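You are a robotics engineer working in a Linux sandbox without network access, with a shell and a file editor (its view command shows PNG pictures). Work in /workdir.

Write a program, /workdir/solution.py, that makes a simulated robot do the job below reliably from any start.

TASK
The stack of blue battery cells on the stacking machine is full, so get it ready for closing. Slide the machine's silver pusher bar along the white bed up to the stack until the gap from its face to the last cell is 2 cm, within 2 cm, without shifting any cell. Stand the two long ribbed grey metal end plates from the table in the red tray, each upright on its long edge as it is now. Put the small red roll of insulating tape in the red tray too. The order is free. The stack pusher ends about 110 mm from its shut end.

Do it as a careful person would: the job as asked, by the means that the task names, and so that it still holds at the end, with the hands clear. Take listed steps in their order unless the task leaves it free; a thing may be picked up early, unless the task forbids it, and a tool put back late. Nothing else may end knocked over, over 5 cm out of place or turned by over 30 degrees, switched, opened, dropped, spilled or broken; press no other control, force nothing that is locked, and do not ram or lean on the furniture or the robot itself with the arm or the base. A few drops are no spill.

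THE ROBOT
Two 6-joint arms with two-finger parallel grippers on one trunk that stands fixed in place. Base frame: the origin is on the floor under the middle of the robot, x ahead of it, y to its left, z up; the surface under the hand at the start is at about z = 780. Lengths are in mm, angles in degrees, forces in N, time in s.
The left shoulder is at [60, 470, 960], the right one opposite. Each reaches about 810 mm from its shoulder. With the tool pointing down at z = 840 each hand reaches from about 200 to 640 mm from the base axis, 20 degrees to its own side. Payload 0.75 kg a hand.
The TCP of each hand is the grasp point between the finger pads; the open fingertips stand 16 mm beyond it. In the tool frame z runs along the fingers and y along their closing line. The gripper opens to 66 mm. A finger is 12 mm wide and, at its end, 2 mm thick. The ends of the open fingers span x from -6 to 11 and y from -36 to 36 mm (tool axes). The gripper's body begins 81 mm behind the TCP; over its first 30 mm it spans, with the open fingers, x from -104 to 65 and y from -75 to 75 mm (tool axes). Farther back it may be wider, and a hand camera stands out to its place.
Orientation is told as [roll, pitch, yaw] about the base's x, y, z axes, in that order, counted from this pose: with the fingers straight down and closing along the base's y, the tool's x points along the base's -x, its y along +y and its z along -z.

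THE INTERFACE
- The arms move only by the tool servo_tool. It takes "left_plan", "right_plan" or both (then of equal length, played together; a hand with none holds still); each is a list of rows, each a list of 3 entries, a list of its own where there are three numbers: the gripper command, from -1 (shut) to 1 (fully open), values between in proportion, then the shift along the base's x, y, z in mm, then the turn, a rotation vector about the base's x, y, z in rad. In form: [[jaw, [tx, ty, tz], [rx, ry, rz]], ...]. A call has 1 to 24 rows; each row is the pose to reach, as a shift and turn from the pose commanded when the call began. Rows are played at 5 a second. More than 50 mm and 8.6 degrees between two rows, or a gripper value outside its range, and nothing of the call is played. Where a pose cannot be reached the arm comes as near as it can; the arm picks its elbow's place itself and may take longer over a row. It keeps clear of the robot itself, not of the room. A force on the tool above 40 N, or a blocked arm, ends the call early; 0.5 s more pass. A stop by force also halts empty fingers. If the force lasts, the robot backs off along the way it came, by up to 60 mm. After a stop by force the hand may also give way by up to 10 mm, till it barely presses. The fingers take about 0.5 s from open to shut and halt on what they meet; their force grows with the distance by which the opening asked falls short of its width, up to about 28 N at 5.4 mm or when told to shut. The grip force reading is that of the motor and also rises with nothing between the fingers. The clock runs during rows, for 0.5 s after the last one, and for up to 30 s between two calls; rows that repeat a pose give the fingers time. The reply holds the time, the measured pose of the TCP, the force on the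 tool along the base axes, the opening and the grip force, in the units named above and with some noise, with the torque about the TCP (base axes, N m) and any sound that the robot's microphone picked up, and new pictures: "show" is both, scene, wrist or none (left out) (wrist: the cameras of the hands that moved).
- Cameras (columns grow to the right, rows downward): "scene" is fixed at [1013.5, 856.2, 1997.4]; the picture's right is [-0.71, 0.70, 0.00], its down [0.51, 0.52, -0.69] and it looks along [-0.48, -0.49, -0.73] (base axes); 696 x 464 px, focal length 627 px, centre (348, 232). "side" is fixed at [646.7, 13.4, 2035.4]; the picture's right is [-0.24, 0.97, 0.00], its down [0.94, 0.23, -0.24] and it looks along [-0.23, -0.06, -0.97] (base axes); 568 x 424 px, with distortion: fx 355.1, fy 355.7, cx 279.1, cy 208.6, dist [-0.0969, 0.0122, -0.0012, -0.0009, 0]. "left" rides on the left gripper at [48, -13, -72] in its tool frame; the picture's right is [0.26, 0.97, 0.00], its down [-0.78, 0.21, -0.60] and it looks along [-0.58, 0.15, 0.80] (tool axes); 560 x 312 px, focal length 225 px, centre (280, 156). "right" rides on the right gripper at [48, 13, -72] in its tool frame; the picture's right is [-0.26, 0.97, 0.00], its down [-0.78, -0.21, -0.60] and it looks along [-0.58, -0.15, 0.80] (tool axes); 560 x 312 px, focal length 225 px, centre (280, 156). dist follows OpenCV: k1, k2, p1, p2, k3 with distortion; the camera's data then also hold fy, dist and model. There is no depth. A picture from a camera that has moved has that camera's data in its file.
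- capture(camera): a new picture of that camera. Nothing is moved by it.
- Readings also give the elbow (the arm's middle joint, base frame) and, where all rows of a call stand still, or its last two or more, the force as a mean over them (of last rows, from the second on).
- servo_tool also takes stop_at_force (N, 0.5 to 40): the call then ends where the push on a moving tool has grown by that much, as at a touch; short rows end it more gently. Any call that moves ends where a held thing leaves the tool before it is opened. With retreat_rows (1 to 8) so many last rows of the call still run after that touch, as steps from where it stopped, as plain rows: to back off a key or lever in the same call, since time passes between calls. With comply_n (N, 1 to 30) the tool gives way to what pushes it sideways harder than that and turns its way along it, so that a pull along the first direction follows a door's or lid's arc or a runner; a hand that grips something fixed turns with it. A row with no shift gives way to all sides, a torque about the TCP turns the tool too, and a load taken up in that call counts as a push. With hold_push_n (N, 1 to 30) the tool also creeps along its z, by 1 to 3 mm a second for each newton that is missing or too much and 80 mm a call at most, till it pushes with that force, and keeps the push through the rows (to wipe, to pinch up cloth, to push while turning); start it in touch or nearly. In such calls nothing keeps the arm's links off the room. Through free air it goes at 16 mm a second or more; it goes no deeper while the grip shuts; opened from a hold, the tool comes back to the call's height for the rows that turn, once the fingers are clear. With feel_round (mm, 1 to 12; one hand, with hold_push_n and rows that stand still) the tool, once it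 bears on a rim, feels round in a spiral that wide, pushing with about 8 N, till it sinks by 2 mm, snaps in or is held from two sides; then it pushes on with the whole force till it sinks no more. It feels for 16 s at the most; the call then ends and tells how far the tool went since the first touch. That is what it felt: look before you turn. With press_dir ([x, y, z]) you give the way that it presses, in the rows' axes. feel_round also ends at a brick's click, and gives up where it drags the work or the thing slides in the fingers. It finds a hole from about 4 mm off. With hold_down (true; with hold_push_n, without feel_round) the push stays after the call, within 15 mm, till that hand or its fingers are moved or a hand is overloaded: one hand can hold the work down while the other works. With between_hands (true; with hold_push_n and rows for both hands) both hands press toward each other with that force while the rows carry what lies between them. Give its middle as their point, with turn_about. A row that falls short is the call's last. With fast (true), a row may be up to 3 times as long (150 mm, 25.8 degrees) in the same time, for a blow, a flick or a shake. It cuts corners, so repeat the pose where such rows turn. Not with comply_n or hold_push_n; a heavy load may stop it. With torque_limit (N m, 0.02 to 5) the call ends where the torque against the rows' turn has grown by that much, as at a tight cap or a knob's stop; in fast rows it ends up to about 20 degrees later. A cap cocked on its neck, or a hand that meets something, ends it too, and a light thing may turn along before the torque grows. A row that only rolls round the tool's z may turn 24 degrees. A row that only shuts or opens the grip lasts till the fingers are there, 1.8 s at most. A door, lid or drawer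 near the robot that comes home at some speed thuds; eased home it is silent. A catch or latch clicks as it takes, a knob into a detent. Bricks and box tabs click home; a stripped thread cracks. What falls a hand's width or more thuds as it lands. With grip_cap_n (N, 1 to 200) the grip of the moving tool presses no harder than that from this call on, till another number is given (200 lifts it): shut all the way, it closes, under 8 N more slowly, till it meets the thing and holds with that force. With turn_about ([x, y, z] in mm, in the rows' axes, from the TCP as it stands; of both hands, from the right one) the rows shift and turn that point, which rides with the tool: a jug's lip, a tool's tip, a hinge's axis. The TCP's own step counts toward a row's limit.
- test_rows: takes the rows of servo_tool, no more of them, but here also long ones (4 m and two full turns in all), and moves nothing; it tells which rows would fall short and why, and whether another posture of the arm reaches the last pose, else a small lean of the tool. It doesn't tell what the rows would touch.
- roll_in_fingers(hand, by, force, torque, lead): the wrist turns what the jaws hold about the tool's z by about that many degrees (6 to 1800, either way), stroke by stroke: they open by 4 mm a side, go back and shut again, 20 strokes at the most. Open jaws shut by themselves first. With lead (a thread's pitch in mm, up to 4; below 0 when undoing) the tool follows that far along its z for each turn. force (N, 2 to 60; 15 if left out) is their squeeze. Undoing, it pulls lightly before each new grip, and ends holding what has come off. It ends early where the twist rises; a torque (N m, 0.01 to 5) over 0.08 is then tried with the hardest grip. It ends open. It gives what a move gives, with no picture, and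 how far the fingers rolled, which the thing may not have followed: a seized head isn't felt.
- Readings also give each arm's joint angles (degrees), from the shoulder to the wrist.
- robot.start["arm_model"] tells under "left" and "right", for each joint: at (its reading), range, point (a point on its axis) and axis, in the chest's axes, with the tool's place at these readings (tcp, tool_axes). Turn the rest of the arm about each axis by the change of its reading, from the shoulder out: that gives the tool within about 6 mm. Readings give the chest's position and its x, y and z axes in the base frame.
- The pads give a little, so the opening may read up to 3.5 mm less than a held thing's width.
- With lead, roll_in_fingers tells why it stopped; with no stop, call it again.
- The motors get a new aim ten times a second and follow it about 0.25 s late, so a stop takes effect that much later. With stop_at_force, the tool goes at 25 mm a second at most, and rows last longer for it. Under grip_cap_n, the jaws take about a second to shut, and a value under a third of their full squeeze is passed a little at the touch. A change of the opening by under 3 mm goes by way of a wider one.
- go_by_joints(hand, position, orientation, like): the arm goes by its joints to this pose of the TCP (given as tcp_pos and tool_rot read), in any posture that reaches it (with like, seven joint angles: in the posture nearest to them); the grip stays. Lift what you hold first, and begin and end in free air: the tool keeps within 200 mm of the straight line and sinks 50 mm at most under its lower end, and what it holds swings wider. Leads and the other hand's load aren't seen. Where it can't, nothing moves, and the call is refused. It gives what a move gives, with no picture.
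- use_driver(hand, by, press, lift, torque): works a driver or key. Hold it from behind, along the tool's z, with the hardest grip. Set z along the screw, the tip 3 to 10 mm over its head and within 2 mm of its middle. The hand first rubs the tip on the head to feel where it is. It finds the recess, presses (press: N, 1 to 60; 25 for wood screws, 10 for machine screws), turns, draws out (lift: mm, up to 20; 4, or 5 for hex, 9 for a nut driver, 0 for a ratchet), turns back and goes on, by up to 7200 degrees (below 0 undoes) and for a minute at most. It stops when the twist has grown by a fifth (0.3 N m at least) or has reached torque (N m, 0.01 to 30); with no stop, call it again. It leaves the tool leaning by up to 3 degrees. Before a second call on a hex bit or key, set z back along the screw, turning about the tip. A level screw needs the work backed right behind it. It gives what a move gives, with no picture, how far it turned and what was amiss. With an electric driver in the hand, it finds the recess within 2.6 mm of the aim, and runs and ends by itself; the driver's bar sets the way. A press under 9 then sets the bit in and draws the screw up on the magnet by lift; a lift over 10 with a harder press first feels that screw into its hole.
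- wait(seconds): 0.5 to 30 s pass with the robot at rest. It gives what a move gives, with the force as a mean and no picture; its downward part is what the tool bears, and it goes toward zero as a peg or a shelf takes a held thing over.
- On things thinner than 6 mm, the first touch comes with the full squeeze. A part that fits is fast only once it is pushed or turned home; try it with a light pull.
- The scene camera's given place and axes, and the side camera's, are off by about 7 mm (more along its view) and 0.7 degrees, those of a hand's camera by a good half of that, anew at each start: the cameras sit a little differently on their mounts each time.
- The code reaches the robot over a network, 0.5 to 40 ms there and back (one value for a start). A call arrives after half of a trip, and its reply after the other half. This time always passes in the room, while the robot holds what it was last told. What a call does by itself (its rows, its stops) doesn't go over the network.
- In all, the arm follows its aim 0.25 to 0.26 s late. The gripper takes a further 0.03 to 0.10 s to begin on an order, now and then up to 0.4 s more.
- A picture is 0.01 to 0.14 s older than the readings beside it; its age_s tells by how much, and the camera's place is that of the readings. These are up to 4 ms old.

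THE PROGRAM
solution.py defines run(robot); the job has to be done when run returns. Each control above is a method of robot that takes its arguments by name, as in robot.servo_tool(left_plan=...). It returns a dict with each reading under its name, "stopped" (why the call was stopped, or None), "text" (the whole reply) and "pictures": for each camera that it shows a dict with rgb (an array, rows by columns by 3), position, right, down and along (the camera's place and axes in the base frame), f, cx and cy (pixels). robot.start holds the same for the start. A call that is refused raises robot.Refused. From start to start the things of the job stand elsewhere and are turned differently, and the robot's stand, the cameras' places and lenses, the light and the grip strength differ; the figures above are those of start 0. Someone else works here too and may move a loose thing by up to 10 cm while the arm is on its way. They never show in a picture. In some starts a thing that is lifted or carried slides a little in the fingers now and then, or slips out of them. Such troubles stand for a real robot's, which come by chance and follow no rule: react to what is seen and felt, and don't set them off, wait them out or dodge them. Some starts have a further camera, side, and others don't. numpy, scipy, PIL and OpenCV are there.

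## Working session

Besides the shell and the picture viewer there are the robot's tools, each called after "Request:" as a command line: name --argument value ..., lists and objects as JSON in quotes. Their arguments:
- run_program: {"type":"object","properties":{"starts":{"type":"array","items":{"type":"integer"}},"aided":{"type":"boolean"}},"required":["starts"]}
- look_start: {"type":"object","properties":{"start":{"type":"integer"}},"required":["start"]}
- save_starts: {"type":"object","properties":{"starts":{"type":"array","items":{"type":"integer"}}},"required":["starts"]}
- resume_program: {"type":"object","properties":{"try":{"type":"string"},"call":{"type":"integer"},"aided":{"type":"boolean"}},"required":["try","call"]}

Start 0 reads:
clock: 0.0
left_tcp_pos: [282.4, 351.3, 1113.5]
left_tool_rot: [0.3, 0.4, -0.1]
left_wrist_force: [0.0, 0.7, 0.9]
left_ft_torque: [-0.01, 0.01, -0.02]
left_opening: 66.0
left_finger_force: 0.0
left_joint angles: [28.2, -19.1, 0.0, 99.4, -0.1, 100.2, 28.0]
left_elbow: [23.5, 490.7, 1262.9]
right_tcp_pos: [300.4, -469.9, 1158.3]
right_tool_rot: [0.0, 0.4, 0.1]
right_wrist_force: [0.3, 0.2, -0.2]
right_ft_torque: [-0.01, -0.05, -0.03]
right_opening: 65.9
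right_finger_force: 0.0
right_joint angles: [0.0, -19.2, 0.0, 90.7, 0.0, 108.9, -0.2]
right_elbow: [17.0, -470.8, 1264.2]
chest position: [-0.0, -0.1, 960.0]
chest axes: [[1.0, 0.0, 0.0], [0.0, 1.0, 0.0], [0.0, 0.0, 1.0]]
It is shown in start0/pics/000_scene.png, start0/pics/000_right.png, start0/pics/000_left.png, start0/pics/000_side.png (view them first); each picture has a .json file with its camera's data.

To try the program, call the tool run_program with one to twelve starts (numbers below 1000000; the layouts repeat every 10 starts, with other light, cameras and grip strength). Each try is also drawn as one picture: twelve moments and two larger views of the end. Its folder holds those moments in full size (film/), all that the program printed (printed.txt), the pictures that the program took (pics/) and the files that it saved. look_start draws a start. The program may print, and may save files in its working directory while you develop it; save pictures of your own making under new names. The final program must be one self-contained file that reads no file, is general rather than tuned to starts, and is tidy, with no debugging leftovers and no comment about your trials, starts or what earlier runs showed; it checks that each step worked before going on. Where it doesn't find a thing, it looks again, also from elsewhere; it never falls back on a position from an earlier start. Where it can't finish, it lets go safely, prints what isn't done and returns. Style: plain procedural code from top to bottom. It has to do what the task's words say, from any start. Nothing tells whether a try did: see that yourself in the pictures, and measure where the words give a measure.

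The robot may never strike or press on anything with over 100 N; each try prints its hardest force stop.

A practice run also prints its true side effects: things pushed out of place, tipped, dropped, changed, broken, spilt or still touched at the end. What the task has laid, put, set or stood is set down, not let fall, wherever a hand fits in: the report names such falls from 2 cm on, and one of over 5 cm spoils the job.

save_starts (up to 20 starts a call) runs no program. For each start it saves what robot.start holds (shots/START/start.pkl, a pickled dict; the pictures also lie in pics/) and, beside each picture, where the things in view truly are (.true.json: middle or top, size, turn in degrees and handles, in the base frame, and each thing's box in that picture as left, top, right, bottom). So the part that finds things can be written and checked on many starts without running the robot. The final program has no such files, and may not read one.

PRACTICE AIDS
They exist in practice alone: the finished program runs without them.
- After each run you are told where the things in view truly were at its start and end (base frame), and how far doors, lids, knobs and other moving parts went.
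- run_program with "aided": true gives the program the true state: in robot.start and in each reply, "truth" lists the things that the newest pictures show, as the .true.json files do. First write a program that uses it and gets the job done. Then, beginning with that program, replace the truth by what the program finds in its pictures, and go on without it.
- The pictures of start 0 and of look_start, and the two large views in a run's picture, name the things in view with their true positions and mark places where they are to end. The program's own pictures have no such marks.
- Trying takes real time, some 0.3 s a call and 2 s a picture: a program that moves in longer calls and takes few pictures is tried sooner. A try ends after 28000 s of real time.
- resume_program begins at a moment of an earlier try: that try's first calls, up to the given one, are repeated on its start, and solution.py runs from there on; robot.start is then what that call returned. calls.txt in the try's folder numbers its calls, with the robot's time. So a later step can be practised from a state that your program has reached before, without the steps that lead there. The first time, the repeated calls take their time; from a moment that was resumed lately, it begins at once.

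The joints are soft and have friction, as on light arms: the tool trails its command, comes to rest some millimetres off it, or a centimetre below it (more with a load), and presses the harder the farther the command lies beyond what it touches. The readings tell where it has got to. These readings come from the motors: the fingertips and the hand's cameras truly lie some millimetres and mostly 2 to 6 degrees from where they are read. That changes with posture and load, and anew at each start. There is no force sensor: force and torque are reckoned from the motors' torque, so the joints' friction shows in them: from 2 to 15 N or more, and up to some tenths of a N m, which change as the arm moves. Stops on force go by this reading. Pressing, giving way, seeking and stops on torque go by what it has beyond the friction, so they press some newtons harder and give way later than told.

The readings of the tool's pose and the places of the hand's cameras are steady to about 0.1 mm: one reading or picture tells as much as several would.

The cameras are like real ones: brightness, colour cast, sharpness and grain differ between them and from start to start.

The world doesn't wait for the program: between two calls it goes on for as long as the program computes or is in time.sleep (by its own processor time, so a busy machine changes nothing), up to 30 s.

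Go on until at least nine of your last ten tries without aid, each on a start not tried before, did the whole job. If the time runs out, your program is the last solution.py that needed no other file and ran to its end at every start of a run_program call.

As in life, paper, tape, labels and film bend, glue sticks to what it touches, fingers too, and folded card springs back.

```bash
cd /workdir; ls -laR . | head -50; cat start0/pics/*.json; nproc; free -g; python3 -c "import cv2, scipy, numpy; print(cv2.__version__, scipy.__version__, numpy.__version__)"; pip list 2>/dev/null
```

```text
.:
total 16
drwxr-xr-x  4 agent agent 4096 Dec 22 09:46 .
drwxr-xr-x 22 root  root  4096 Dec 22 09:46 ..
drwxr-xr-x  2 agent agent 4096 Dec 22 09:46 pics
drwxr-xr-x  3 agent agent 4096 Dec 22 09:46 start0

./pics:
total 8
drwxr-xr-x 2 agent agent 4096 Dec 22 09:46 .
drwxr-xr-x 4 agent agent 4096 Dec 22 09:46 ..

./start0:
total 12
drwxr-xr-x 3 agent agent 4096 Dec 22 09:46 .
drwxr-xr-x 4 agent agent 4096 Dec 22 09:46 ..
drwxr-xr-x 2 agent agent 4096 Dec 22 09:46 pics

./start0/pics:
total 1364
drwxr-xr-x 2 agent agent   4096 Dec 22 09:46 .
drwxr-xr-x 3 agent agent   4096 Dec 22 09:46 ..
-rw-r--r-- 1 agent agent    196 Jan  1  1970 000_left.json
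-rw-r--r-- 1 agent agent 246974 Jan  1  1970 000_left.png
-rw-r--r-- 1 agent agent    199 Jan  1  1970 000_right.json
-rw-r--r-- 1 agent agent 246705 Jan  1  1970 000_right.png
-rw-r--r-- 1 agent agent    195 Jan  1  1970 000_scene.json
-rw-r--r-- 1 agent agent 499462 Jan  1  1970 000_scene.png
-rw-r--r-- 1 agent agent    275 Jan  1  1970 000_side.json
-rw-r--r-- 1 agent agent 372183 Jan  1  1970 000_side.png
{"position": [234.1, 338.2, 1186.7], "right": [-0.2525, 0.9675, 0.0066], "down": [0.7798, 0.1994, 0.5935], "along": [0.5729, 0.1549, -0.8049], "f": 225.2, "cx": 280.0, "cy": 156.0, "age_s": 0.029}{"position": [253.1, -457.9, 1231.3], "right": [0.2564, 0.9666, -0.0009], "down": [0.7785, -0.2061, 0.5928], "along": [0.5729, -0.1526, -0.8054], "f": 225.2, "cx": 280.0, "cy": 156.0, "age_s": 0.026}{"position": [1013.5, 856.2, 1997.4], "right": [-0.7139, 0.7002, 0.0], "down": [0.5092, 0.5192, -0.6864], "along": [-0.4806, -0.49, -0.7273], "f": 627.4, "cx": 348.0, "cy": 232.0, "age_s": 0.048}{"position": [646.7, 13.4, 2035.4], "right": [-0.2397, 0.9709, 0.0], "down": [0.9423, 0.2326, -0.2406], "along": [-0.2336, -0.0577, -0.9706], "f": 355.1, "cx": 279.1, "cy": 208.6, "fy": 355.7, "dist": [-0.0969, 0.0122, -0.0012, -0.0009, 0], "model": "radial", "age_s": 0.018}2
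               total        used        free      shared  buff/cache   available
Mem:               3           0           3           0           0           3
Swap:              0           0           0
4.12.0 1.16.1 2.3.5
```

View /workdir/start0/pics/000_scene.png

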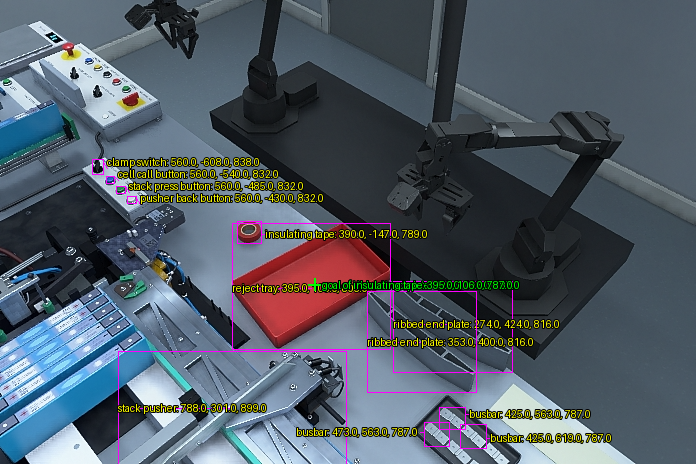

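View /workdir/start0/pics/000_side.png

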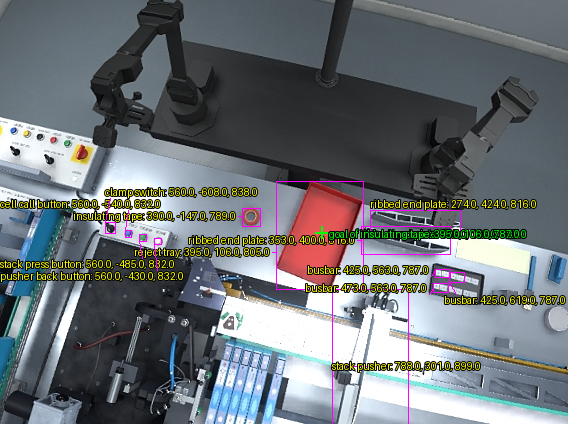

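View /workdir/start0/pics/000_left.png

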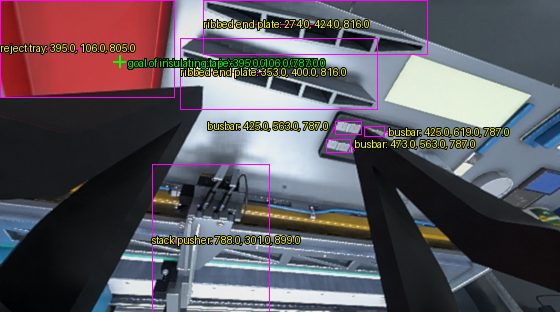

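View /workdir/start0/pics/000_right.png

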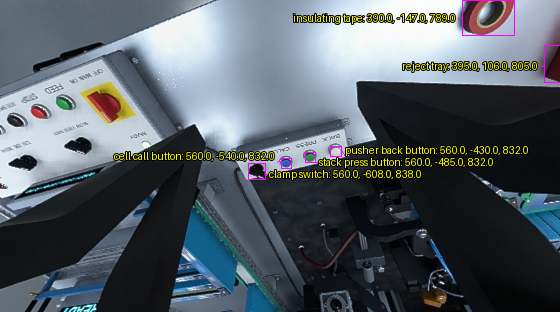

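Request:
save_starts --starts '[0,1,2,3,4,5,6,7,8,9,10,11,12,13,14,15,16,17,18,19]'

```text
shots/0: start.pkl, pics/000_scene.true.json, pics/000_right.true.json, pics/000_left.true.json, pics/000_side.true.json
shots/1: start.pkl, pics/000_scene.true.json, pics/000_right.true.json, pics/000_left.true.json, pics/000_side.true.json
shots/2: start.pkl, pics/000_scene.true.json, pics/000_right.true.json, pics/000_left.true.json, pics/000_side.true.json
shots/3: start.pkl, pics/000_scene.true.json, pics/000_right.true.json, pics/000_left.true.json, pics/000_side.true.json
shots/4: start.pkl, pics/000_scene.true.json, pics/000_right.true.json, pics/000_left.true.json, pics/000_side.true.json
shots/5: start.pkl, pics/000_scene.true.json, pics/000_right.true.json, pics/000_left.true.json, pics/000_side.true.json
shots/6: start.pkl, pics/000_scene.true.json, pics/000_right.true.json, pics/000_left.true.json, pics/000_side.true.json
shots/7: start.pkl, pics/000_scene.true.json, pics/000_right.true.json, pics/000_left.true.json, pics/000_side.true.json
shots/8: start.pkl, pics/000_scene.true.json, pics/000_right.true.json, pics/000_left.true.json, pics/000_side.true.json
shots/9: start.pkl, pics/000_scene.true.json, pics/000_right.true.json, pics/000_left.true.json, pics/000_side.true.json
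shots/10: start.pkl, pics/000_scene.true.json, pics/000_right.true.json, pics/000_left.true.json, pics/000_side.true.json
shots/11: start.pkl, pics/000_scene.true.json, pics/000_right.true.json, pics/000_left.true.json, pics/000_side.true.json
shots/12: start.pkl, pics/000_scene.true.json, pics/000_right.true.json, pics/000_left.true.json, pics/000_side.true.json
shots/13: start.pkl, pics/000_scene.true.json, pics/000_right.true.json, pics/000_left.true.json, pics/000_side.true.json
shots/14: start.pkl, pics/000_scene.true.json, pics/000_right.true.json, pics/000_left.true.json, pics/000_side.true.json
shots/15: start.pkl, pics/000_scene.true.json, pics/000_right.true.json, pics/000_left.true.json, pics/000_side.true.json
shots/16: start.pkl, pics/000_scene.true.json, pics/000_right.true.json, pics/000_left.true.json, pics/000_side.true.json
shots/17: start.pkl, pics/000_scene.true.json, pics/000_right.true.json, pics/000_left.true.json, pics/000_side.true.json
shots/18: start.pkl, pics/000_scene.true.json, pics/000_right.true.json, pics/000_left.true.json, pics/000_side.true.json
shots/19: start.pkl, pics/000_scene.true.json, pics/000_right.true.json, pics/000_left.true.json, pics/000_side.true.json
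```

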